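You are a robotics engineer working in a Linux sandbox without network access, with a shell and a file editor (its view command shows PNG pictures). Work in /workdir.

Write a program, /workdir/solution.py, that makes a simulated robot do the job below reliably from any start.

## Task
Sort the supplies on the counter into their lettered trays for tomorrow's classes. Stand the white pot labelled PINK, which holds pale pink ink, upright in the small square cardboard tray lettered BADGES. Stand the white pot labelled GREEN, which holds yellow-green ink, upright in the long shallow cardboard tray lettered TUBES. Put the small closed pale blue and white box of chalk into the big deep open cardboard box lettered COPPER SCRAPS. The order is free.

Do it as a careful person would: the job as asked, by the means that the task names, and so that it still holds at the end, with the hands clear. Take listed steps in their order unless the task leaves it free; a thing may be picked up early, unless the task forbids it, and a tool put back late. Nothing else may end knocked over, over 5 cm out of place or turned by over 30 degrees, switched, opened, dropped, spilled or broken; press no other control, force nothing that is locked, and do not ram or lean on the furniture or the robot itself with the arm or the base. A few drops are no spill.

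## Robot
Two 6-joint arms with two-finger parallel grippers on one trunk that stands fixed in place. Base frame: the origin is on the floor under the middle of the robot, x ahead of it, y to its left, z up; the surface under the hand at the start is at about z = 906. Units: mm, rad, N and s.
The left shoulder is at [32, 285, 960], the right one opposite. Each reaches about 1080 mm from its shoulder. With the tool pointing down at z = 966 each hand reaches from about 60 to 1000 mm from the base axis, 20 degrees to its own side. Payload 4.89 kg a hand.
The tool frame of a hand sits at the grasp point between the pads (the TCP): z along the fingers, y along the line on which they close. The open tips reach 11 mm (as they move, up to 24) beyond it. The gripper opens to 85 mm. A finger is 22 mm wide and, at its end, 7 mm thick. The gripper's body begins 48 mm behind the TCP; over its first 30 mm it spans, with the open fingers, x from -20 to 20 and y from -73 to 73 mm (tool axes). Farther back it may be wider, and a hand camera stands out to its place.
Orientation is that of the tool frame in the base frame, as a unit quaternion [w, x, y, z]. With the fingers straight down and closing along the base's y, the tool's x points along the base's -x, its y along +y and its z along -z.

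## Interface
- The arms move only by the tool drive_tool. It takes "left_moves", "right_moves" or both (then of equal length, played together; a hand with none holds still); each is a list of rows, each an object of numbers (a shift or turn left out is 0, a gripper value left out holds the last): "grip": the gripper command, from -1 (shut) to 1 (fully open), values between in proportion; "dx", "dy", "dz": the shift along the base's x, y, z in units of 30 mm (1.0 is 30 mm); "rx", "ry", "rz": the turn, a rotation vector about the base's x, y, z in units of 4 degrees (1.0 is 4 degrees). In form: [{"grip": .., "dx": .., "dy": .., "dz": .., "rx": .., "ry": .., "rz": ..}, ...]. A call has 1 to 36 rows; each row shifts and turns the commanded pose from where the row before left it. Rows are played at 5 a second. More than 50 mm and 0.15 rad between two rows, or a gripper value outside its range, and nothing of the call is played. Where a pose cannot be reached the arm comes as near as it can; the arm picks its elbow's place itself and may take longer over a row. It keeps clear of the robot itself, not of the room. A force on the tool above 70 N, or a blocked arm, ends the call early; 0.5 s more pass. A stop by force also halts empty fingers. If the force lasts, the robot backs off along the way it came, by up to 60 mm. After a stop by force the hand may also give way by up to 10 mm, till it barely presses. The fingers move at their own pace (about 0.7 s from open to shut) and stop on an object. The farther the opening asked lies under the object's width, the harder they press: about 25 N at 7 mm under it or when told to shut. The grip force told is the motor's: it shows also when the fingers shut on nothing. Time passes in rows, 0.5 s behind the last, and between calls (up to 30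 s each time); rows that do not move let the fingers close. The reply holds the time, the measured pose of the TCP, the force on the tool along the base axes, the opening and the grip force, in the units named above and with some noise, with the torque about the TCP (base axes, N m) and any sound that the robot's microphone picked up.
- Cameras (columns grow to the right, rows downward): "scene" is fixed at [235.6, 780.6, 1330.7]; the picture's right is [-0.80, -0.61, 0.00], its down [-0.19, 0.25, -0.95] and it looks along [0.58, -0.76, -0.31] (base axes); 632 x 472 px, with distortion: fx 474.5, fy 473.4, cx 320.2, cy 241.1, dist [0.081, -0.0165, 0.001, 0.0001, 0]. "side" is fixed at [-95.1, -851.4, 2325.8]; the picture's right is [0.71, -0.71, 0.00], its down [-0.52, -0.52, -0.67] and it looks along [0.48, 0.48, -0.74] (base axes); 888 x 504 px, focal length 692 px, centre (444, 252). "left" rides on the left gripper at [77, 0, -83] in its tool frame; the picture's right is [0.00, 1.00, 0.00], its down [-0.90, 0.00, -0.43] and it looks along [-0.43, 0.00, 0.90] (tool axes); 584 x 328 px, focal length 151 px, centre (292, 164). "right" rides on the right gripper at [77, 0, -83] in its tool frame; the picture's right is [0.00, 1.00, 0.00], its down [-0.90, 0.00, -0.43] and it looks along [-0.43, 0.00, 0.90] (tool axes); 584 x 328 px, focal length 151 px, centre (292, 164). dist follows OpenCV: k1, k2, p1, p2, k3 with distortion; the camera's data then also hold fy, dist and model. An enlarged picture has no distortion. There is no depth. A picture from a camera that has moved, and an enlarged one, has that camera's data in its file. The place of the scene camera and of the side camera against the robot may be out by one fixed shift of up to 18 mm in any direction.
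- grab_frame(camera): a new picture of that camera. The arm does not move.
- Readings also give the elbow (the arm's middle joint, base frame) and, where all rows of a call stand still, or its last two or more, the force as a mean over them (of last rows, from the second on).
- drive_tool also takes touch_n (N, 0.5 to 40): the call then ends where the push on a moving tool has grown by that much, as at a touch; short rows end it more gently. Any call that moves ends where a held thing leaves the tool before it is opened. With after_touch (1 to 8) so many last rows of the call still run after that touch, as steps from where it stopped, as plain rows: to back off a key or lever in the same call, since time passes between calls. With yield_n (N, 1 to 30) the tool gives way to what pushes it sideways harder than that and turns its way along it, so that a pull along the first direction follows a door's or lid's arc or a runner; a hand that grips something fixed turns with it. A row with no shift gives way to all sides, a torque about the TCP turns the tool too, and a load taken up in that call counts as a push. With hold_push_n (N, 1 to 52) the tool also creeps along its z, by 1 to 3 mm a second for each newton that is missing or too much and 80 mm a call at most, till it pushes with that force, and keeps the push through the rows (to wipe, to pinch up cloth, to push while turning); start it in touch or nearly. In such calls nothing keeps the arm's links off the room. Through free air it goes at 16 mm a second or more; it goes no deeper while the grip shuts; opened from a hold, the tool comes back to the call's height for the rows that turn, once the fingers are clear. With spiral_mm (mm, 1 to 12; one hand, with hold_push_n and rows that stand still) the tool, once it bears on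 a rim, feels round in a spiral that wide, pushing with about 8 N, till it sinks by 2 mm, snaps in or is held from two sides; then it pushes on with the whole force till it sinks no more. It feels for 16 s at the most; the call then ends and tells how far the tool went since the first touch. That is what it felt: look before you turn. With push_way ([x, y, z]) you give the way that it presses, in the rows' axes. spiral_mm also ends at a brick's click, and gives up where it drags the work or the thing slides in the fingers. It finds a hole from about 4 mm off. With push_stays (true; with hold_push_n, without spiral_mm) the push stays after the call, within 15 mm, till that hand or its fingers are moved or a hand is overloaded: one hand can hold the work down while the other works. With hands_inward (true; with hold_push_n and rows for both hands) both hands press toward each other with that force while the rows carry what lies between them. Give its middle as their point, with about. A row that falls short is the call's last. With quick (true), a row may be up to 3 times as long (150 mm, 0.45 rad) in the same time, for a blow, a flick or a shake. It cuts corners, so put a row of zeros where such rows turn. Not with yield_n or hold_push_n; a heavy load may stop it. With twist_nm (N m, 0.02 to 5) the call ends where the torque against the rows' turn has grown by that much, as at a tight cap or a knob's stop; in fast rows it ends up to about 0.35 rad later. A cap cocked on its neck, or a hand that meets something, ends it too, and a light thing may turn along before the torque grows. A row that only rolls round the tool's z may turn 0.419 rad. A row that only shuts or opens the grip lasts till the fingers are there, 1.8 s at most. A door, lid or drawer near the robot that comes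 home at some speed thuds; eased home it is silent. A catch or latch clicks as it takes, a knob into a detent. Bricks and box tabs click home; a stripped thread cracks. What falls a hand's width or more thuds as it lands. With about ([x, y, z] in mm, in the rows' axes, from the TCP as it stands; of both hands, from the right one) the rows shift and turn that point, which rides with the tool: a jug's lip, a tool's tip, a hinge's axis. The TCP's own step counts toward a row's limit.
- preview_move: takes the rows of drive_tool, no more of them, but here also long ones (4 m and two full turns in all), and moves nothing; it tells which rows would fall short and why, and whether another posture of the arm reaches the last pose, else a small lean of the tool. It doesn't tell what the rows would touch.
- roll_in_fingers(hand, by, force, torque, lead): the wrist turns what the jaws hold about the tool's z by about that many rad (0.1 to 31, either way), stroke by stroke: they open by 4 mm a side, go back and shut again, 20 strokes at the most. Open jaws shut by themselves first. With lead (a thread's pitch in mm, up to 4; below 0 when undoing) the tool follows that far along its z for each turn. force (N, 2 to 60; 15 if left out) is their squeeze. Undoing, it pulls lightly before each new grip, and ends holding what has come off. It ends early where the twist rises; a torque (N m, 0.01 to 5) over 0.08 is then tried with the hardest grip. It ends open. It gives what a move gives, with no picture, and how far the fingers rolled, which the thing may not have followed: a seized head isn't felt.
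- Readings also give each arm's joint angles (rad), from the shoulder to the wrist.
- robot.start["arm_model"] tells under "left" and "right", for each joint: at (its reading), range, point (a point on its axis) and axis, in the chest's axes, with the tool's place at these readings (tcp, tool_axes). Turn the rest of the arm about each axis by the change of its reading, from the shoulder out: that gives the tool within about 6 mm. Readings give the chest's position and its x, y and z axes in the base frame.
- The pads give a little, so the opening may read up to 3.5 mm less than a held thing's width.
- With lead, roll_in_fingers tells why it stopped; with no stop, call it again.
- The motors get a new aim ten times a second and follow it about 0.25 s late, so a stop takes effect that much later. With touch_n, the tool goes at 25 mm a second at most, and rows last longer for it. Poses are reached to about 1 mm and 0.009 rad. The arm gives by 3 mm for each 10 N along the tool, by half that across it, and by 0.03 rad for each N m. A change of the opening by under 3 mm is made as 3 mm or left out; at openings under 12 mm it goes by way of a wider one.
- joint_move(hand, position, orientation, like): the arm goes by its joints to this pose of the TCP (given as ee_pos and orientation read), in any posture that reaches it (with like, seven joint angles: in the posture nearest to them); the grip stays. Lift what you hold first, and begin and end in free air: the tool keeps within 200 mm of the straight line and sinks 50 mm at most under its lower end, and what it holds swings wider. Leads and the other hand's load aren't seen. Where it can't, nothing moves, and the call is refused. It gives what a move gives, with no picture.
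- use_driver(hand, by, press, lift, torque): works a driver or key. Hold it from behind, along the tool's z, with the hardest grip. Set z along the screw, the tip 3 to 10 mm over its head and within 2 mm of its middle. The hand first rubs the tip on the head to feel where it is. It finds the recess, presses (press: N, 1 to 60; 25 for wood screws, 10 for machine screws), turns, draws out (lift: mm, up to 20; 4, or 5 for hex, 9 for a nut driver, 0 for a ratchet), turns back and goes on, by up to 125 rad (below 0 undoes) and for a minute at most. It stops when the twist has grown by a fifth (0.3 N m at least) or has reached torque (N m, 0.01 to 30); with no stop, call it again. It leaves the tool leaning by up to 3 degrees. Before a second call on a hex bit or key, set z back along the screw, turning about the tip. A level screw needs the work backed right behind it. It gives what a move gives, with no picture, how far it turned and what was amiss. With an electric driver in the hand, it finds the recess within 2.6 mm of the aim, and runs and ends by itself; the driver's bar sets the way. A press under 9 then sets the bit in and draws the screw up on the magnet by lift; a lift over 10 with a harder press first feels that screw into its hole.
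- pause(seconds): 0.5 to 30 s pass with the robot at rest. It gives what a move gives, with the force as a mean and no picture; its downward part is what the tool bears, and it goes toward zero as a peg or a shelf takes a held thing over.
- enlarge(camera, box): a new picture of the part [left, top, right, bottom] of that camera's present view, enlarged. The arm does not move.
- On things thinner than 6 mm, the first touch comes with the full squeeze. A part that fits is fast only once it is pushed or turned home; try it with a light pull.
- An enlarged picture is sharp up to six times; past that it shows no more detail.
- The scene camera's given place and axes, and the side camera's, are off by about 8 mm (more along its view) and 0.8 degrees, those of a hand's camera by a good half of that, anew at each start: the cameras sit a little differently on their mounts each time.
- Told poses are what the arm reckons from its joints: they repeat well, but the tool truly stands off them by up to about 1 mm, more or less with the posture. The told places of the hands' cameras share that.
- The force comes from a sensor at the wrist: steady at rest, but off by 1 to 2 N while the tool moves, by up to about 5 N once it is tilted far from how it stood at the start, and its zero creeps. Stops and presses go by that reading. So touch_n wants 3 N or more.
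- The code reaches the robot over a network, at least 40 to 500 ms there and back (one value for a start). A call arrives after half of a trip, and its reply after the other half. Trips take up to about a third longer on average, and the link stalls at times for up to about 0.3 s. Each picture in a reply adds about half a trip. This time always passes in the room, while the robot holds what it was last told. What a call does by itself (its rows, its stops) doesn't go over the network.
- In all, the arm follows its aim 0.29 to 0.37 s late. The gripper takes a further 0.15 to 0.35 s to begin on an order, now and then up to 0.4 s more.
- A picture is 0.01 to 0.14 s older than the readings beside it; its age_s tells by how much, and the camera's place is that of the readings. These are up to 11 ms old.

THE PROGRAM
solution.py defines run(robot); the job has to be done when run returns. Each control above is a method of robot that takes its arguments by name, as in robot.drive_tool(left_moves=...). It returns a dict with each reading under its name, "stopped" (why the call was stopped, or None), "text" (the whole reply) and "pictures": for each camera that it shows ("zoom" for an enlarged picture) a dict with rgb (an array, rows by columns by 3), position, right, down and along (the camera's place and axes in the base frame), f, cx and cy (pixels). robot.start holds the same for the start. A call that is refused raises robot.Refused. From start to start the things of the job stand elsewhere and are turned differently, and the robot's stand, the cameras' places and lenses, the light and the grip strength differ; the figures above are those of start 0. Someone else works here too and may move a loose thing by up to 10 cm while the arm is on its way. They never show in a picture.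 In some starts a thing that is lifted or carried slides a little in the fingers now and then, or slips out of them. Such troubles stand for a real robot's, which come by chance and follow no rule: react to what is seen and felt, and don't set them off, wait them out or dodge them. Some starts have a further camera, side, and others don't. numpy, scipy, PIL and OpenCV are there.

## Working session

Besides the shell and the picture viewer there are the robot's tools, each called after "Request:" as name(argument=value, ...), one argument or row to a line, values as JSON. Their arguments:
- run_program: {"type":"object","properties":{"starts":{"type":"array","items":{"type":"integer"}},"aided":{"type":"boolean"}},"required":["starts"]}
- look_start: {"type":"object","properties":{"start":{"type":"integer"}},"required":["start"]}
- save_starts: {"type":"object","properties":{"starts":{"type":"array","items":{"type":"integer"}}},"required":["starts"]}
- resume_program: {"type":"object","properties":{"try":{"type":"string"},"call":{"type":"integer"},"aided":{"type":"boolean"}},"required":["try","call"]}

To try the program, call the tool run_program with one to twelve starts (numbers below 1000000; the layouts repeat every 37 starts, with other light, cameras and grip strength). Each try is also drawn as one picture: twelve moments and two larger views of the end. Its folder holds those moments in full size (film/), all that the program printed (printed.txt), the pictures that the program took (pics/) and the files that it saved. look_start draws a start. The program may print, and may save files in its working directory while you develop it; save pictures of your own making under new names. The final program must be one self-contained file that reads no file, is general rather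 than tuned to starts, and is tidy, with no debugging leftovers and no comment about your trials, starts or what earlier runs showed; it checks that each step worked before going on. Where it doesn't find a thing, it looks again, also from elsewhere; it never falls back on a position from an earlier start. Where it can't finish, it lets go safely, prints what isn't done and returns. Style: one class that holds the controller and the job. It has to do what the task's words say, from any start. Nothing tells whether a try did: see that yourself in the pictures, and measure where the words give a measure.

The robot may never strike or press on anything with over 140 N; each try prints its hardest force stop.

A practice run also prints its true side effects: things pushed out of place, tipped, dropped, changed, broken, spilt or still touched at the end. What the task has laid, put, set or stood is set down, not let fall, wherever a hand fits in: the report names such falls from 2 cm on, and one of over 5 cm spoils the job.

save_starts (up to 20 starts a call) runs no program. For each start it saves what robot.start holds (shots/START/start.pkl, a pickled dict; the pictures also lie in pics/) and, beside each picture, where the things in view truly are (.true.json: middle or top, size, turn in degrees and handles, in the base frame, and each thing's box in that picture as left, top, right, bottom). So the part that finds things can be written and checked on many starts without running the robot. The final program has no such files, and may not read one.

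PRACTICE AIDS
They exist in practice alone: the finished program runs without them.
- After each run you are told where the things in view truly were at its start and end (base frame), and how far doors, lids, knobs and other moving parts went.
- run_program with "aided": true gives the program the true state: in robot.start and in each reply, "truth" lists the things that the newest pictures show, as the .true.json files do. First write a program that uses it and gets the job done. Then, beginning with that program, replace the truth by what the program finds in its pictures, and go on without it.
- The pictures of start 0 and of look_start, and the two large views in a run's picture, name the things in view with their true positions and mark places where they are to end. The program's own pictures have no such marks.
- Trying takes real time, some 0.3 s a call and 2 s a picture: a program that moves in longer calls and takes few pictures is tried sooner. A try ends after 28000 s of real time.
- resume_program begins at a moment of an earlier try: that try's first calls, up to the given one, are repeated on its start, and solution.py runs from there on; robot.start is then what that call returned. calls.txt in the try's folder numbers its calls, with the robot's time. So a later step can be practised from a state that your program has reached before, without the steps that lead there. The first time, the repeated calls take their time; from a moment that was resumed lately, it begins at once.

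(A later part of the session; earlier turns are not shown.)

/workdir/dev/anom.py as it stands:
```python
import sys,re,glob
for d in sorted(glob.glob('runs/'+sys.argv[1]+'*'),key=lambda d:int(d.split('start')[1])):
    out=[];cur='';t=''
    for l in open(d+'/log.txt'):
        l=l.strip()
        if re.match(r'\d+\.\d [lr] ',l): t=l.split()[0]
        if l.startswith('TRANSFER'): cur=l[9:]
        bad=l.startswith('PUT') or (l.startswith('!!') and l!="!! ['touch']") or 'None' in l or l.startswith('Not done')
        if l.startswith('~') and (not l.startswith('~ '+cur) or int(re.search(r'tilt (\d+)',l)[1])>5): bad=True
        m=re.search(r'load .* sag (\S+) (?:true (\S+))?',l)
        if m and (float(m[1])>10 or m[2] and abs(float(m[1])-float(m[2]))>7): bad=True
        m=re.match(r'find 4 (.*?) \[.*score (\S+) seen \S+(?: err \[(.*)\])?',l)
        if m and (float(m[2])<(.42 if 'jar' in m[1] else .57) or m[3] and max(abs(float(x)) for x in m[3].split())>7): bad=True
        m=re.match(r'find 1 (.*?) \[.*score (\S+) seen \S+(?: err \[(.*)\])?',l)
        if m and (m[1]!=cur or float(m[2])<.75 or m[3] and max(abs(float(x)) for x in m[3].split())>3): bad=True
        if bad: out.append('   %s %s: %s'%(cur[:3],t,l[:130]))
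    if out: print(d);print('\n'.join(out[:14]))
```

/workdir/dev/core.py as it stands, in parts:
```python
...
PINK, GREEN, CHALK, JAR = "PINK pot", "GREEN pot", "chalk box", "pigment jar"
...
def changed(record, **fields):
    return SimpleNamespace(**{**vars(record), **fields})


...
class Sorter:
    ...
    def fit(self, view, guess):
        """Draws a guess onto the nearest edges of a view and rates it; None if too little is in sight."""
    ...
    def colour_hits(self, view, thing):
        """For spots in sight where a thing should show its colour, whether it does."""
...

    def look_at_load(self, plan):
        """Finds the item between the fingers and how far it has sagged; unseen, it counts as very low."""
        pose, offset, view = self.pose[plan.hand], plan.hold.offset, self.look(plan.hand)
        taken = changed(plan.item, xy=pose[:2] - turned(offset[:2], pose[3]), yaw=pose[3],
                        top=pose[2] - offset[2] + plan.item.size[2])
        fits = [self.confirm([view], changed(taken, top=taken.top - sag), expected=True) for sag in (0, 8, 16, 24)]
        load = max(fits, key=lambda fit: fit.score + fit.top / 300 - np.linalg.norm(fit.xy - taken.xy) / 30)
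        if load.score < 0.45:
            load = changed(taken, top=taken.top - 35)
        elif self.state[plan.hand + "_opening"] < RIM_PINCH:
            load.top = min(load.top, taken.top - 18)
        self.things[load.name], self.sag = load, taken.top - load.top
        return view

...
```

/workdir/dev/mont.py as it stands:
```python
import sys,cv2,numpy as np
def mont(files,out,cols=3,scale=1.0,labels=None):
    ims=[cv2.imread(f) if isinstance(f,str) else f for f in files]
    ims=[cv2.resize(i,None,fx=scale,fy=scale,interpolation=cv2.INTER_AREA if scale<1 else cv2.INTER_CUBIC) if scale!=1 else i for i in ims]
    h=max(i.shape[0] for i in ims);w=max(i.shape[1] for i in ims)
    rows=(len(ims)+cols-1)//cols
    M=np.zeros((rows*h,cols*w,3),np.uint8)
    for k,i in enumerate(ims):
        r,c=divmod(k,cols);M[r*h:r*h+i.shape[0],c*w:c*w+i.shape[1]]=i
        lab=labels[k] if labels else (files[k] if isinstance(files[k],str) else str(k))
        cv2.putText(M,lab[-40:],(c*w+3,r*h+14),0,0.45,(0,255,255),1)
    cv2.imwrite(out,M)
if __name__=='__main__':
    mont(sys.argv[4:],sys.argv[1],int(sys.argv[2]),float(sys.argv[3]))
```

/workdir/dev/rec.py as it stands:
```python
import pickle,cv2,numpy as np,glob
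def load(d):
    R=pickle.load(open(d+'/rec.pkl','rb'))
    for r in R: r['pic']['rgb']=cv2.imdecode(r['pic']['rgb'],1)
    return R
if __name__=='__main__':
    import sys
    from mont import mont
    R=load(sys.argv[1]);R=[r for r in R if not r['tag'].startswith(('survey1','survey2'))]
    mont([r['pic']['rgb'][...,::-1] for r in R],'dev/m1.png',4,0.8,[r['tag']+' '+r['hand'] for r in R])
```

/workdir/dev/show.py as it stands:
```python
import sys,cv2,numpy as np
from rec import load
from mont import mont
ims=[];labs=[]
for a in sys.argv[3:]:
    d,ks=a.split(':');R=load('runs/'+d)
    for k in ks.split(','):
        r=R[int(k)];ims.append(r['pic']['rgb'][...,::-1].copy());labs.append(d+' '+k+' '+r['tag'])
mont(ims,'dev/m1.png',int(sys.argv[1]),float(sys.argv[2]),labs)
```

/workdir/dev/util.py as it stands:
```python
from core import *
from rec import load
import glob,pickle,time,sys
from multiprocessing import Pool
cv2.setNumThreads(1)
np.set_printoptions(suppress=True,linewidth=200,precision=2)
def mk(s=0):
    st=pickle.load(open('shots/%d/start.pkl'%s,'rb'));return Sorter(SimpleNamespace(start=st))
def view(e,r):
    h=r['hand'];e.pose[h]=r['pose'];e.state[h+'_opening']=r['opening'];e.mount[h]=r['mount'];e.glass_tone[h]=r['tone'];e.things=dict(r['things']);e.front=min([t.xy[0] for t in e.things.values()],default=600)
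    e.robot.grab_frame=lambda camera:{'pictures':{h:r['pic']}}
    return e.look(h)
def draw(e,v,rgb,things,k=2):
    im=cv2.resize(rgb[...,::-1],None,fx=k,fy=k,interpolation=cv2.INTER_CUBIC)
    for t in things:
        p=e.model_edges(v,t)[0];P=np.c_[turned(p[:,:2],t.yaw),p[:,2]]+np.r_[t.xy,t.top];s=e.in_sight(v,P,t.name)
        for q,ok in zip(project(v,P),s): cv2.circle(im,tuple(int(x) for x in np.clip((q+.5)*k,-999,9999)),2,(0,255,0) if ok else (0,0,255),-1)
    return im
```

```bash
cd /workdir && python3 dev/anom.py 011 | sed 's/look_at_load//; s/; the commanded.*//' | cut -c1-125; echo; grep -c . dev/plantest.out; grep -E "NONE" dev/plantest.out | cut -c1-120
```

```text
runs/011_start53
   GRE 47.8: !! ['stopped in row 6 (right hand): the held thing left the tool
runs/011_start56
    7.5: find 4 BADGES tray [985.  69.] 73 h40 score 0.72 seen 3.80 err [-7.7  2.8] 0.1
   GRE 51.8: pic 13  right    load GREEN pot sag 18.0 true 18.7 score 0.90 err [-0.8  5.3] 0.0
   GRE 51.8: PUT DOWN
   GRE 64.2: find 4 BADGES tray [985.  69.] 73 h40 score 0.80 seen 3.85 err [-7.6  3.1] 0.0
   PIN 94.8: find 1 PINK pot [ 777. -100.] -0 h80 score 0.65 seen 0.64 err [ 1.4 -1.1] 0.0
   PIN 132.6: find 4 pigment jar [698. 260.] -0 h95 score 0.53 seen 3.00 err [-7.3 -1.2] 0.0
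   GRE 190.8: find 4 pigment jar [697. 259.] -0 h95 score 0.53 seen 3.00 err [-8.3 -2. ] 0.0
   cha 223.2: ~ chalk box [795.  85. 952.] 1.0 tilt 6 rel [ -2.  -0. -34.]
   cha 223.2: pic 46  left    load chalk box sag 21.1 true 13.2 score 0.54 err [1.1 0.5] 0.5
   cha 223.2: PUT DOWN
   cha 224.9: ~ chalk box [795.  85. 949.] 1.0 tilt 6 rel [ -2.  -0. -34.]
   cha 231.1: find 4 pigment jar [697. 259.] -0 h95 score 0.53 seen 3.00 err [-7.9 -2.1] 0.0
   cha 267.3: ~ chalk box [798.  85. 951.] 1.0 tilt 8 rel [ -2.  -0. -36.]
   cha 267.3: pic 54  left    load chalk box sag 35.0 true 14.9 score 0.95 err [-0.3  0.3] -0.2
runs/011_start74
    7.8: find 4 TUBES tray [ 980. -204.] 166 h50 score 0.68 seen 3.86 err [ 7.5 -4.6] -0.5
   GRE 49.3: pic 13  right    load GREEN pot sag 18.0 true 22.9 score 0.91 err [-2.4  2.1] 0.0
   GRE 49.3: PUT DOWN
   GRE 61.6: find 4 TUBES tray [ 979. -204.] 166 h50 score 0.78 seen 3.58 err [ 7.3 -4.8] -0.5
   PIN 124.7: find 4 TUBES tray [ 979. -204.] 166 h50 score 0.76 seen 3.74 err [ 7.4 -5. ] -0.6
   GRE 148.6: find 1 GREEN pot [ 687. -466.] 0 h80 score 0.73 seen 0.58 err [-1.8 -1.9] 0.0
   GRE 190.0: find 4 TUBES tray [ 979. -204.] 166 h50 score 0.76 seen 3.73 err [ 7.5 -5. ] -0.6
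   cha 256.8: find 4 TUBES tray [ 979. -204.] 166 h50 score 0.77 seen 3.57 err [ 7.4 -4.7] -0.6
runs/011_start75
   GRE 80.4: find 4 COPPER SCRAPS box [957. 268.] 0 h125 score 0.80 seen 3.08 err [ 7.3 -2.2] 0.2
   PIN 146.1: find 4 TUBES tray [ 955. -339.] 47 h50 score 0.79 seen 3.33 err [ 7.3 -5.7] -0.6
   cha 217.1: find 4 BADGES tray [922.  31.] 6 h40 score 0.68 seen 3.32 err [ 8.1 -0.6] 0.4
runs/011_start76
   cha 173.0: pic 38  left    load chalk box sag 15.0 true 0.8 score 0.51 err [ 3.  -1.2] 1.1
   cha 173.0: PUT DOWN
   cha 217.7: pic 45  left    load chalk box sag 8.6 true -0.7 score 0.64 err [ 1.6 -3.5] -4.3
runs/011_start78
   PIN 119.3: find 1 PINK pot [ 789. -232.] 0 h80 score 0.74 seen 0.60 err [0.5 2.8] 0.0
runs/011_start79
   GRE 39.6: find 1 GREEN pot [ 774. -315.] -0 h80 score 0.03 seen 0.64 err [ 85.1 -17.6] 0.0
   PIN 83.9: pic 18  right    load PINK pot sag 24.3 true 24.1 score 0.96 err [ 0.5 -0.6] 0.0
   PIN 83.9: PUT DOWN
   cha 197.1: pic 39  left    load chalk box sag 26.0 true 25.6 score 0.83 err [0.7 0.1] -0.8
   cha 197.1: PUT DOWN
   PIN 234.0: find 1 chalk box [693. 121.] 89 h120 score 0.32 seen 1.00 err [-42.7  21.4] -22.3
   PIN 243.8: ~ PINK pot [ 767. -120.  956.] 81.0 tilt 13 rel [ -6.  37. -51.]
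   PIN 243.8: pic 46  right    load PINK pot sag 24.5 true 6.0 score 0.83 err [2.2 0. ] 0.0
   PIN 243.8: PUT DOWN
   PIN 295.5: !! ['stopped in row 8 (right hand): the held thing left the tool
   cha 348.6: pic 63  left    load chalk box sag 10.1 true 13.2 score 0.91 err [-2.6  2. ] -0.2

32
    chalk box [769. 148.] yaw -62 gap 9 COPPER SCRAPS box: NONE
```

```bash
cd /workdir && for s in 53 79; do echo == $s; grep -v -E "find|survey|plan|line_up" runs/011_start$s/log.txt | grep -E -B7 -A1 "left the tool" | cut -c1-100 | grep -v "pic "; done; echo; grep -E -A6 "^2(39|40|41|42)\.. r" runs/011_start79/log.txt | cut -c1-100 | head -14; python3 dev/show.py 2 1 011_start76:37,38 011_start56:46 011_start79:46
```

```text
== 53
42.2 r [ 710. -288.  986.] [-2.71 -0.34  0.06] Fz 1.5 o 36.1 0.1
44.4 r [ 710. -288.  986.] [-2.71 -0.34  0.06] Fz 1.0 o 5.3 39.5
45.9 r [ 710. -288. 1008.] [-2.71 -0.35  0.06] Fz -2.3 o 5.3 39.8
      ~ GREEN pot [ 733. -327.  968.] 24.0 tilt 0 rel [ -4.  45. -40.]
47.8 r [ 746. -289. 1063.] [-2.68 -0.34  0.06] Fz 0.5 o 0.0 33.3
   !! ['stopped in row 6 (right hand): the held thing left the tool; the commanded pose is now the m
      ~ GREEN pot [ 752. -333.  946.] 29.0 tilt 0 rel [  15.   42. -117.]
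== 79
289.6 r [743. -94. 984.] [-2.4  -0.77  0.06] Fz 0.1 o 36.0 0.0
291.7 r [743. -94. 984.] [-2.41 -0.77  0.06] Fz 0.4 o 8.0 27.1
293.3 r [ 744.  -93. 1006.] [-2.41 -0.77  0.06] Fz -3.4 o 7.7 27.2
      ~ PINK pot [ 775. -122.  968.] 89.0 tilt 0 rel [ -4.  42. -38.]
295.5 r [ 810.  -63. 1048.] [-2.38 -0.77  0.06] Fz -0.6 o 0.0 22.0
   !! ['stopped in row 8 (right hand): the held thing left the tool; the commanded pose is now the m
      ~ PINK pot [ 830. -100.  946.] 92.0 tilt 0 rel [  11.   41. -102.]

240.1 r [738. -97. 985.] [-2.4  -0.77  0.06] Fz -0.2 o 36.0 0.1
  pic 45 look_at_load right    load PINK pot sag 1.1 true 0.5 score 0.90 err [ 1.4 -0.3] 0.0
242.2 r [738. -97. 985.] [-2.4  -0.77  0.06] Fz -0.5 o 7.2 26.5
243.8 r [ 738.  -97. 1007.] [-2.4  -0.77  0.06] Fz -4.1 o 9.9 10.3
      ~ PINK pot [ 767. -120.  956.] 81.0 tilt 13 rel [ -6.  37. -51.]
      ~ PINK pot [ 772. -124.  962.] 83.0 tilt 3 rel [ -7.  43. -45.]
  pic 46 look_at_load right    load PINK pot sag 24.5 true 6.0 score 0.83 err [2.2 0. ] 0.0
PUT DOWN
246.4 r [738. -96. 992.] [-2.4  -0.77  0.05] Fz -3.1 o 6.4 26.1
```

View /workdir/dev/m1.png

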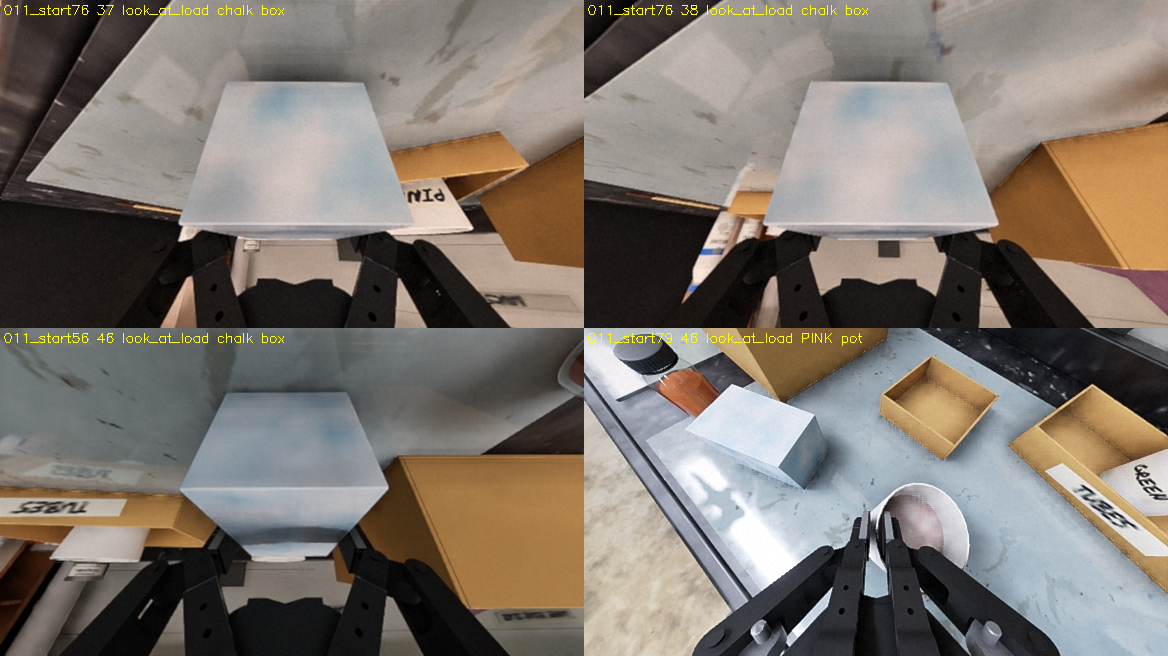

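```bash
cd /workdir && cat > dev/t1.py <<'EOF'
from util import *
from mont import mont
e=mk();ims=[]
for d,ks in(('011_start76',(37,38,45,47)),):
    R=load('runs/'+d)
    for k in ks:
        r=R[k];v=view(e,r);t=r['truth'][CHALK];t=changed(t,top=t.z+37.8)
        for s in (0,8,16,24):
            f=e.fit(v,changed(t,top=t.top-s));h=e.colour_hits(v,f);print(k,s,'match %.2f seen %.2f col %d/%d'%(f.match,f.seen,h.sum(),len(h)),end=' | ')
        print();ims.append(draw(e,v,r['pic']['rgb'],[e.fit(v,t)],2)[100:550,300:900])
mont(ims[1:3],'dev/m1.png',2,1)
EOF
python3 dev/t1.py
```

```text
37 0 match 0.88 seen 0.60 col 47/135 | 37 8 match 0.70 seen 0.69 col 67/135 | 37 16 match 0.52 seen 0.75 col 130/130 | 37 24 match 0.25 seen 0.78 col 147/148 | 
38 0 match 0.83 seen 0.62 col 17/135 | 38 8 match 0.66 seen 0.68 col 55/135 | 38 16 match 0.52 seen 0.75 col 131/131 | 38 24 match 0.25 seen 0.77 col 148/148 | 
45 0 match 0.90 seen 0.61 col 20/134 | 45 8 match 0.54 seen 0.67 col 129/132 | 45 16 match 0.46 seen 0.74 col 129/129 | 45 24 match 0.27 seen 0.77 col 143/143 | 
47 0 match 0.89 seen 0.60 col 50/135 | 47 8 match 0.65 seen 0.67 col 130/130 | 47 16 match 0.44 seen 0.75 col 131/131 | 47 24 match 0.28 seen 0.76 col 139/139 | 
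```

View /workdir/dev/m1.png

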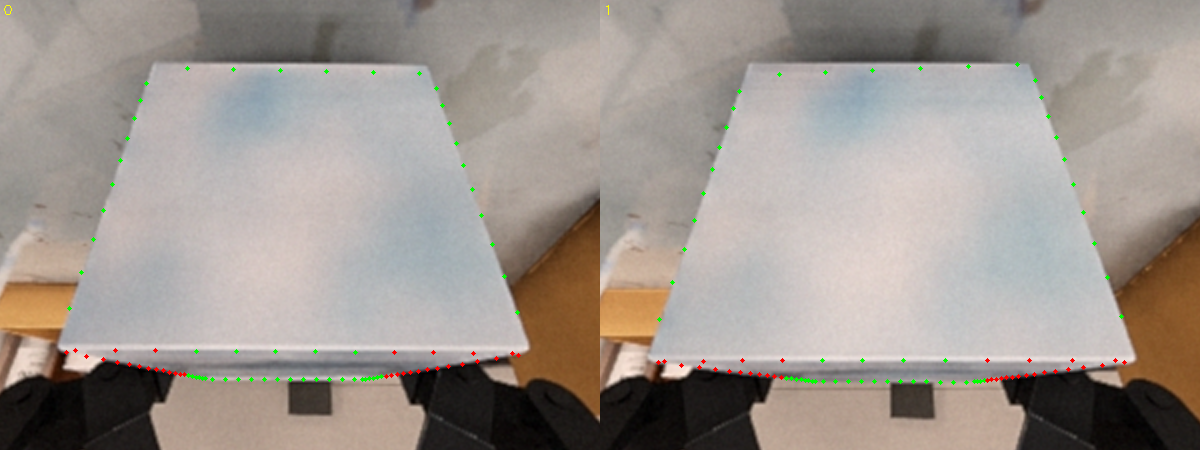

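```bash
cd /workdir && wc dev/core.py && sed -n 1,420p dev/core.py
```

```text
  818  5527 45121 dev/core.py
"""Sorts two pots of ink and a box of chalk into their cardboard trays.

Things are found with the hand cameras, by fitting their known shapes to edges and colours.
The pots are wider than the jaws and are pinched by the wall; the chalk box is taken across
its width. The tool leans forward in every hold, since the trays are out of reach otherwise.

Lengths are in mm and angles in rad. A pose of the tool is [x, y, z, yaw, pitch, roll]: with
all angles zero the fingers point down, and pitch leans them about the line they close on.
"""
import itertools
from types import SimpleNamespace

import cv2
import numpy as np
from scipy.optimize import minimize
from scipy.spatial.transform import Rotation

PINK, GREEN, CHALK, JAR = "PINK pot", "GREEN pot", "chalk box", "pigment jar"
BADGES, TUBES, SCRAPS = "BADGES tray", "TUBES tray", "COPPER SCRAPS box"
JOB = {PINK: BADGES, GREEN: TUBES, CHALK: SCRAPS}
TRAYS, POTS, ROUND = (BADGES, TUBES, SCRAPS), (PINK, GREEN), (PINK, GREEN, JAR)
SIZES = {GREEN: (94, 94, 80), PINK: (94, 94, 80), CHALK: (120, 80, 75), JAR: (60, 60, 95),
         SCRAPS: (300, 250, 125), TUBES: (300, 180, 50), BADGES: (150, 150, 40)}
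CHALK_ON_END = (80, 75, 120)
COLOUR_DEPTH = {PINK: 30, GREEN: 30, JAR: 55}  # how far under its top a thing shows its colour
FLOORS = {BADGES: 4, TUBES: 4, SCRAPS: 9}  # over the counter; scraps of copper lie in the big box
COUNTER, CARD = 906.0, 4.0
OVERHANGS = ((850, -2000, 1405), (820, 470, 1220))  # near low corners of the hood and its rollers

HANDS = ("left", "right")
UPPER_ARM, FOREARM, WRIST_SIDE, WRIST_LINK, TOOL = 425.0, 392.0, 127.0, 100.0, 242.0
OPEN, POT_OPEN = 85.0, 36.0
RIM_PINCH = 3.6  # the jaws come this close only where they have no more of a pot than its rim
FINGERS_DOWN = np.diag([-1.0, 1.0, -1.0])
UP = np.array([0, 0, 1.0, 0, 0, 0])
HOVER = 55.0
CLEARANCE = 22.0
SAG_CLEARANCE = 36.0  # between a load, which may slide in the fingers, and what it passes over
MOST_TRIES = 7
BLOCKED = 1000.0  # cost of a pose that collides or is out of reach
PARK = {"left": (480, 480, 1200, 0, 0.3, 0), "right": (480, -480, 1200, 0, 0.3, 0)}
LOOKOUTS = ({"left": (630, 170, 1260, 0, 0.45, 0), "right": (630, -270, 1260, 0, 0.45, 0)},
            {"left": (830, 330, 1190, -0.3, 0.5, 0), "right": (760, -90, 1230, -0.2, 0.4, 0)},
            {"left": (600, 0, 1200, 0, 0.3, 0), "right": (620, -450, 1200, 0.3, 0.3, 0)})
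COUNTER_ZOOM, FINGER_ZOOM = [146, 60, 438, 224], [170, 150, 414, 287]

MAP_STEP = 3.0
MAP = np.moveaxis(np.mgrid[550:1270:MAP_STEP, -690:570:MAP_STEP], 0, -1)


def unit(vectors):
    return vectors / np.linalg.norm(vectors, axis=-1, keepdims=True)


def turned(xy, angle):
    c, s = np.cos(angle), np.sin(angle)
    return np.stack([c * xy[..., 0] - s * xy[..., 1], s * xy[..., 0] + c * xy[..., 1]], -1)


def wrapped(angle, period=2 * np.pi):
    return (angle + period / 2) % period - period / 2


def at_height(xy, z):
    return np.concatenate([xy, np.broadcast_to(z, xy.shape[:-1])[..., None]], -1)


def changed(record, **fields):
    return SimpleNamespace(**{**vars(record), **fields})


def tool_axes(poses):
    angles = np.asarray(poses, float)[..., [3, 5, 4]] * [1, 1, -1]
    return Rotation.from_euler("ZXY", angles).as_matrix() @ FINGERS_DOWN


def tip_reach(opening):
    """How far the fingertips stand beyond the TCP."""
    return np.interp(opening, [0, 20, 40, 60, 85], [24, 24, 22.5, 19, 11])


def outside(thing, xy):
    """Distance of points from a thing's footprint, negative inside it."""
    local = turned(xy - thing.xy, -thing.yaw)
    if thing.name in ROUND:
        return np.linalg.norm(local, axis=-1) - thing.size[0] / 2
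    beyond = np.abs(local) - np.divide(thing.size[:2], 2)
    return np.linalg.norm(np.maximum(beyond, 0), axis=-1) + np.minimum(beyond.max(-1), 0)


def outline(thing, spacing):
    """Points round a thing's footprint and their outward normals, in its own axes."""
    if thing.name in ROUND:
        angles = np.linspace(0, 2 * np.pi, int(np.pi * thing.size[0] / spacing), endpoint=False)
        normals = np.column_stack([np.cos(angles), np.sin(angles)])
        return normals * thing.size[0] / 2, normals
    points, normals = [], []
    for side in range(4):
        depth, width = thing.size[side % 2], thing.size[1 - side % 2]
        count = int(width / spacing)
        along = ((np.arange(count) + 0.5) / count - 0.5) * width
        points.append(turned(np.column_stack([np.full(count, depth / 2), along]), side * np.pi / 2))
        normals.append(turned(np.tile([1.0, 0.0], (count, 1)), side * np.pi / 2))
    return np.vstack(points), np.vstack(normals)


def project(view, points):
    local = (points - view.eye) @ view.axes.T
    return view.centre + view.f * local[..., :2] / np.maximum(local[..., 2:], 1)


def sample(image, pixels):
    grid = np.clip(pixels, -9, 9999).astype(np.float32).reshape(len(pixels), -1, 2)
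    return cv2.remap(image, grid, None, cv2.INTER_LINEAR).reshape(pixels.shape[:-1] + image.shape[2:])


def slope(view, pixels, directions):
    """Change of the Lab colour per pixel along the directions."""
    return sum(sample(image, pixels) * directions[..., k:k + 1] for k, image in enumerate(view.slopes))


def edge_normals(view, points, tangents):
    return turned(unit(project(view, points + tangents) - project(view, points) + 1e-9), np.pi / 2)


def coloured(name, tone):
    """Whether tones, taken against that of the glass slab, fit the named thing."""
    light, warm, green = np.moveaxis(tone, -1, 0)
    if name == GREEN:
        return (warm > 0.3) & (green > 0.21 * warm)
    if name == PINK:
        return (warm > 0.06) & (warm < 0.5) & (green < -0.015) & (light > -0.8)
    if name == CHALK:
        return (warm < 0.08) & (light + 3 * np.maximum(-warm, 0) - 6 * green > 0.15) & (light > -0.7)
    if name == JAR:
        return (warm > 0.5) & (green < -0.02)
    return (warm > 0.45) & (green > 0.02 * warm) & (green < 0.19 * warm)


class Sorter:
    def __init__(self, robot):
        self.robot = robot
        self.state = None
        self.pose = {}
        self.things = {}
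        self.unseen = list(SIZES)  # not found in the last survey
        self.lost = set(SIZES)  # to be sought all over the counter
        self.front = np.inf  # the counter is known to begin no farther off than this
        self.glass_tone = {}
        self.mount = {hand: np.zeros(4) for hand in HANDS}
        self.base = {hand: np.add(robot.start["arm_model"][hand]["point"][0], robot.start["chest position"])
                     for hand in HANDS}
        self.tries = dict.fromkeys(JOB, 0)
        self.sag = 0.0
        self.refuge = None
        self.read(robot.start)

    # Motion

    def read(self, reply):
        """Takes over the readings; yaw is unwrapped to follow the winding of the wrist."""
        self.state = reply
        for hand in HANDS:
            w, x, y, z = reply[hand + "_orientation"]
            axes = Rotation.from_quat([x, y, z, w]).as_matrix()
            yaw, roll, pitch = Rotation.from_matrix(axes @ FINGERS_DOWN).as_euler("ZXY")
            joints = reply[hand + "_joint angles"]
            wound = (joints[0] - joints[-1]) * (1 if hand == "right" else -1)
            self.pose[hand] = np.r_[reply[hand + "_ee_pos"], wound + wrapped(yaw - wound), -pitch, roll]

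    def move(self, paths, step=40.0, turn=0.13, **options):
        """Leads each given hand along its poses, easing in and out; tells whether all arrived."""
        tracks = {}
        for hand, path in paths.items():
            path = np.vstack([self.pose[hand], path])
            legs = np.diff(path, axis=0)
            rows = np.maximum(np.linalg.norm(legs[:, :3], axis=1) / step, np.abs(legs[:, 3:]).sum(1) / turn)
            tracks[hand] = path, np.r_[0, np.cumsum(rows + 1e-6)]
        count = int(np.ceil(max(marks[-1] for _, marks in tracks.values()))) + 2
        pace = np.minimum(np.minimum(np.arange(count), np.arange(count)[::-1]) + 1, 3)
        progress = np.r_[0, np.cumsum(pace)] / pace.sum()
        moves = {}
        for hand, (path, marks) in tracks.items():
            poses = np.column_stack([np.interp(progress * marks[-1], marks, column) for column in path.T])
            axes = tool_axes(poses)
            turns = Rotation.from_matrix(axes[1:] @ axes[:-1].transpose(0, 2, 1)).as_rotvec(degrees=True)
            moves[hand + "_moves"] = [dict(zip(("dx", "dy", "dz", "rx", "ry", "rz"), row.tolist()))
                                      for row in np.c_[np.diff(poses[:, :3], axis=0) / 30, turns / 4]]
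        for first in range(0, count, 36):
            batch = {key: rows[first:first + 36] for key, rows in moves.items()}
            self.read(self.robot.drive_tool(**batch, **options))
            if self.state["stopped"]:
                return False
        return all(np.linalg.norm(self.pose[hand][:3] - path[-1, :3]) < 6 for hand, (path, _) in tracks.items())

    def travel(self, goals):
        """Takes empty hands to their goals over the things on the counter."""
        paths = {}
        for hand, goal in goals.items():
            start, goal, opening = self.pose[hand], np.array(goal, float), self.state[hand + "_opening"]
            way = np.linalg.norm((goal - start) * [1, 1, 1, 100, 100, 100])
            if way > 3:
                home = unit((self.base[hand] - (start + goal)[:3] / 2)[:2])
                routes = [self.route(start, goal, opening, np.r_[pull * home, min(way / 4, 50)])
                          for pull in (0, 80, 160, 240)]
                costs = [self.pose_cost(hand, route[2:-2], opening).max() + k / 2 for k, route in enumerate(routes)]
                paths[hand] = np.vstack([routes[np.argmin(costs)], goal])
        return not paths or self.move(paths)

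    def rise(self, hand, height):
        return self.move({hand: self.pose[hand] + height * UP}, step=20)

    def grip(self, hand, opening):
        """Drives the jaws to an opening and gives the one they came to."""
        self.read(self.robot.drive_tool(**{hand + "_moves": [{"grip": 2 * opening / OPEN - 1}, {}, {}]}))
        return self.state[hand + "_opening"]

    # Pictures

    def look(self, hand, box=None):
        """A new view from a hand's camera, enlarged to the box if one is given."""
        reply = self.robot.enlarge(camera=hand, box=box) if box else self.robot.grab_frame(camera=hand)
        picture = reply["pictures"]["zoom" if box else hand]
        rgb = np.asarray(picture["rgb"], np.float32)
        lab = cv2.cvtColor(cv2.GaussianBlur(rgb / 255, (0, 0), 0.7), cv2.COLOR_RGB2Lab)
        view = SimpleNamespace(pose=self.pose[hand], f=picture["f"], eye=np.array(picture["position"]),
                               centre=np.array([picture["cx"], picture["cy"]]) - 0.5,
                               axes=np.array([picture[key] for key in ("right", "down", "along")]),
                               slopes=[cv2.Scharr(lab, -1, *order, scale=1 / 32) for order in ((1, 0), (0, 1))])
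        view = self.remounted(view, self.mount[hand])
        view.free = self.free_pixels(view, self.state[hand + "_opening"])
        grain = ((view.slopes[0] + 1j * view.slopes[1]) ** 2).sum(-1)
        grain *= view.free / (np.abs(grain) + 2)
        view.grain = cv2.GaussianBlur(np.dstack([grain.real, grain.imag]), (0, 0), 1.0)
        red, green, blue = np.moveaxis(np.log(cv2.GaussianBlur(rgb, (0, 0), 1.0) + 10), -1, 0)
        view.tone = np.dstack([(red + green + blue) / 3, red - blue, green - (red + blue) / 2])
        view.tone -= self.glass_tone.get(hand, 0)
        return view

    @staticmethod
    def remounted(view, mount):
        """The view with its camera shifted along its own axes and rolled about its line of sight."""
        return changed(view, eye=view.eye + mount[:3] @ view.axes,
                       axes=Rotation.from_rotvec([0, 0, mount[3]]).as_matrix() @ view.axes)

    @staticmethod
    def free_pixels(view, opening):
        """Mask of the pixels that the gripper doesn't hide."""
        tip, half = tip_reach(opening), opening / 2
        finger = [(half, tip), (half + 8, tip), (half + 15, tip - 15), (half + 15, tip - 40), (half, tip - 40)]
        links = [(half, tip - 38), (half + 20, tip - 36), (48 + half * 0.7, -40 - half / 8), (78, -85), (3, -85)]
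        palm = [(0, -46), (20, -46), (40, -85), (0, -85)]
        free = np.ones(view.slopes[0].shape[:2], np.float32)
        for part, side in itertools.product((finger, links, palm), (-1, 1)):
            corners = np.array([(x * (11 if z > tip - 35 else 18), y * side, z) for y, z in part for x in (-1, 1)])
            pixels = project(view, view.pose[:3] + corners @ tool_axes(view.pose).T)
            cv2.fillConvexPoly(free, cv2.convexHull(pixels.round().astype(np.int32)), 0)
        return cv2.erode(free, np.ones((7, 7)), borderType=cv2.BORDER_CONSTANT, borderValue=0)

    def mount_error(self, views):
        """How the camera truly sits, from the outlines of the dark open fingers in its views."""
        edges = []
        for side in (-1, 1):
            edges += [(-11, side * OPEN / 2, z, 0, 0, -side) for z in np.linspace(-24, 5, 14)]
            edges += [(x, side * OPEN / 2, 10.5, -side, 0, 0) for x in np.linspace(-6, 6, 8)]
            edges += [(10.5, side * (OPEN / 2 + y), 8.7, 0, -1, 0) for y in np.linspace(1, 6, 8)]
        edges = np.array(edges)

        def contrast(mount, shifts=np.zeros((1, 3))):
            total = 0
            for view in views:
                view, axes = self.remounted(view, mount), tool_axes(view.pose)
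                points = view.pose[:3] + edges[:, :3] @ axes.T
                normals = edge_normals(view, points, edges[:, 3:] @ axes.T)
                rise = slope(view, project(view, points - (shifts @ view.axes)[:, None]), normals)[..., 0]
                total += (rise / (np.abs(rise) + 10)).mean(1)
            return total

        shifts = np.mgrid[-14:14:0.8, -14:14:0.8, -20:20:1.6].reshape(3, -1).T
        rough = np.r_[shifts[contrast(np.zeros(4), shifts).argmax()], 0]
        simplex = rough + np.vstack([np.zeros(4), np.diag([0.5, 0.5, 1, 0.005])])
        return minimize(lambda mount: -contrast(mount)[0], rough, method="Nelder-Mead",
                        options={"initial_simplex": simplex}).x

    def calibrate(self):
        """Learns each hand camera's mount, against two backgrounds, and its colour cast."""
        views = {hand: [] for hand in HANDS}
        for pitch in (0.05, 0.8):
            self.travel({hand: np.r_[LOOKOUTS[0][hand][:4], pitch, 0] for hand in HANDS})
            for hand in HANDS:
                views[hand].append(self.look(hand, FINGER_ZOOM))
        self.travel(LOOKOUTS[0])
        for hand in HANDS:
            self.mount[hand] = self.mount_error(views[hand])
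            view = self.look(hand)
            tones = sample(view.tone, project(view, at_height(MAP[30:180:3, 60:300:3], COUNTER)))
            self.glass_tone[hand] = np.median(tones[(tones[..., 0] > 3.8) & (tones[..., 1] < 0.4)], axis=0)

    # Finding things

    def resting_top(self, thing):
        """Height of a thing's top when it stands on whatever lies under it."""
        floors = [FLOORS[tray.name] for tray in self.things.values()
                  if tray.name in TRAYS and thing.name in JOB and outside(tray, thing.xy) < 0]
        return COUNTER + max(floors, default=0) + thing.size[2]

    @staticmethod
    def guesses(view, shape):
        """Likely places of a shape: its outline and colour are slid over a plan view at its height."""
        top = COUNTER + shape.size[2]
        pixels = project(view, at_height(MAP, top))
        grain = sample(view.grain, pixels) @ [1, 1j]
        facing = turned(np.array([1.0, 0.0]), np.angle(grain) / 2)
        angle = 2 * np.arctan2(*[(np.gradient(pixels, axis=axis) * facing).sum(-1) for axis in (1, 0)])
        layers = [cv2.GaussianBlur(np.float32(np.abs(grain) * wave(angle)), (0, 0), 0.8) for wave in (np.cos, np.sin)]
        layers.append(sample(coloured(shape.name, view.tone) * view.free,
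                             project(view, at_height(MAP, top - COLOUR_DEPTH.get(shape.name, 0)))))
        points, normals = outline(shape, MAP_STEP)
        middle = int(np.hypot(*shape.size[:2]) / 2 / MAP_STEP) + 2
        square = shape.size[0] == shape.size[1]
        yaws = [0.0] if shape.name in ROUND else np.radians(np.arange(0, 90 if square else 180, 5))
        scores = []
        for yaw in yaws:
            cells = (turned(points, yaw) / MAP_STEP + middle).round().astype(np.int32)
            angle = 2 * (np.arctan2(normals[:, 1], normals[:, 0]) + yaw)
            kernels = np.zeros((3, 2 * middle + 1, 2 * middle + 1), np.float32)
            kernels[:2, cells[:, 0], cells[:, 1]] = np.cos(angle), np.sin(angle)
            cv2.fillConvexPoly(kernels[2], cv2.convexHull(cells[:, ::-1].copy()), 1)
            even, odd, colour = (cv2.filter2D(layer, -1, kernel, borderType=cv2.BORDER_CONSTANT)
                                 for layer, kernel in zip(layers, kernels))
            scores.append((even + odd) * (0.1 + colour / kernels[2].sum()))
        score, best_yaw = np.max(scores, 0), np.argmax(scores, 0)
        for _ in range(4):
            cell = np.unravel_index(score.argmax(), score.shape)
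            yield changed(shape, xy=MAP[cell], yaw=yaws[best_yaw[cell]], top=top)
            score[np.linalg.norm(MAP - MAP[cell], axis=-1) < 20] = -1

    @staticmethod
    def model_edges(view, thing):
        """Points on the edges that a thing turns to the camera, their tangents, and which bound its image."""
        height, girth = float(thing.size[2]), sum(thing.size[:2])
        rim, normals = outline(thing, girth / 32)
        eye = turned(view.eye[:2] - thing.xy, -thing.yaw)
        upper, lower = (0.86, 1) if thing.name == JAR else (1, 0.87) if thing.name in POTS else (1, 1)
        overhang = (1 - lower) * thing.size[0] / 2 * (view.eye[2] - thing.top + height) / height
        front = ((eye - rim * lower) * normals).sum(1) > overhang + 10
        level = at_height(turned(normals, np.pi / 2), 0.0)
        points = [at_height(rim * upper, 0.0), at_height(rim[front][::2] * lower, -height)]
        tangents = [level, level[front][::2]]
        if front.any():
            corners = rim if thing.name in ROUND else np.array([(-1, -1), (-1, 1), (1, -1), (1, 1)]) * rim.max(0)
            bearing = np.angle(((corners - eye) @ [1, 1j]) / (-eye @ [1, 1j]))
            for corner in corners[[bearing.argmin(), bearing.argmax()]]:
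                side = np.linspace(np.r_[corner, 0], np.r_[corner * lower, -height], 3 + int(24 * height / girth))
                points.append(side[1:-1])
                tangents.append(unit(np.diff(side, axis=0))[1:])
        points = np.vstack(points)
        return points, np.vstack(tangents), np.r_[~front, np.ones(len(points) - len(rim), bool)]

    def in_sight(self, view, points, name):
        """Which points of the named thing are hidden neither by the gripper nor by other things."""
        seen = sample(view.free, project(view, points)) > 0.5
        rays = view.eye - points
        for thing in self.things.values():
            if thing.name != name:
                share = np.clip((thing.top - points[:, 2]) / np.maximum(rays[:, 2], 1), 0, 1)
                depth = outside(thing, np.linspace(points, points + share[:, None] * rays, 12)[..., :2])
                seen &= (depth.min(0) > 0) | (depth.max(0) < 0)
        return seen

    def fit(self, view, guess):
        """Draws a guess onto the nearest edges of a view and rates it; None if too little is in sight."""
        def placed(state, points):
            return np.c_[turned(points[:, :2], state[3]), points[:, 2]] + state[:3]

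        points, tangents, bounding = self.model_edges(view, guess)
        state = first = np.r_[guess.xy, guess.top, guess.yaw]
        seen = self.in_sight(view, placed(state, points), guess.name)
        if seen.mean() < 0.25 or not bounding[seen].any():
            return None
        points, tangents, bounding = points[seen], tangents[seen], bounding[seen]
        scale = view.f / np.maximum((placed(state, points) - view.eye) @ view.axes[2], 1)
        stiffness = np.array([0.02, 0.02, 3.0, 1e9 if guess.name in ROUND else 100.0])
        steps = np.linspace(-1, 1, 41)
        for reach in (9, 6, 4, 3, 2, 2):
            pixels = project(view, placed(state, points))
            normals = edge_normals(view, placed(state, points), placed(state * [0, 0, 0, 1], tangents))
            width = reach * scale + 1.2
            probes = pixels[:, None] + np.outer(width, steps)[..., None] * normals[:, None]
            across, along = (np.linalg.norm(slope(view, probes, way[:, None]), axis=-1)
                             for way in (normals, turned(normals, np.pi / 2)))
            peaks = (across >= np.roll(across, 1, 1)) & (across >= np.roll(across, -1, 1)) & (np.abs(steps) < 1)
            sharp = np.maximum(across - 1.5 * along, 0) * peaks
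            pick = np.argmax(np.sqrt(sharp) * (1 - 0.5 * steps ** 2), 1)
            power = sharp[np.arange(len(pick)), pick] ** 2
            weight = power / (power + 0.64) / (1 + (2 * steps[pick]) ** 4)
            rates = np.column_stack([((project(view, placed(state + nudge, points)) - pixels) * normals).sum(1)
                                     for nudge in np.eye(4) * 1e-3]) / 1e-3
            pull = rates.T @ (weight * steps[pick] * width) + stiffness * (first - state)
            state = state + np.linalg.solve(rates.T @ (rates * weight[:, None]) + np.diag(stiffness), pull)
        match = weight.mean()
        if guess.name in TRAYS:
            outward = normals * (np.sign(((pixels - project(view, state[:3])) * normals).sum(1)) * (width + 1))[:, None]
            inner, outer = (coloured(guess.name, sample(view.tone, pixels + way * outward)) for way in (-1, 1))
            match *= min(1, 0.3 + (inner & ~outer)[bounding].mean())
        return changed(guess, xy=state[:2], top=state[2], yaw=state[3], match=match, seen=seen.mean(),
                       detail=seen.mean() * match ** 4 / np.linalg.norm(state[:3] - view.eye) ** 4 * view.f)

    def colour_hits(self, view, thing):
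        """For spots in sight where a thing should show its colour, whether it does."""
        rim, depth = turned(outline(thing, 10)[0], thing.yaw), COLOUR_DEPTH.get(thing.name, 0)
        points = at_height(thing.xy + np.vstack([rim * k for k in (0.3, 0.55, 0.7, 0.85)]), thing.top - depth)
        rays = view.eye - points
        mouth = points + rays * depth / np.maximum(rays[:, 2:], 1)
        seen = self.in_sight(view, mouth, thing.name)
        if thing.name in POTS:
            seen &= outside(thing, mouth[:, :2]) < -4
        for item in self.things.values():
            if thing.name in TRAYS and item.name in JOB:
                seen &= outside(item, points[:, :2]) > 0
```

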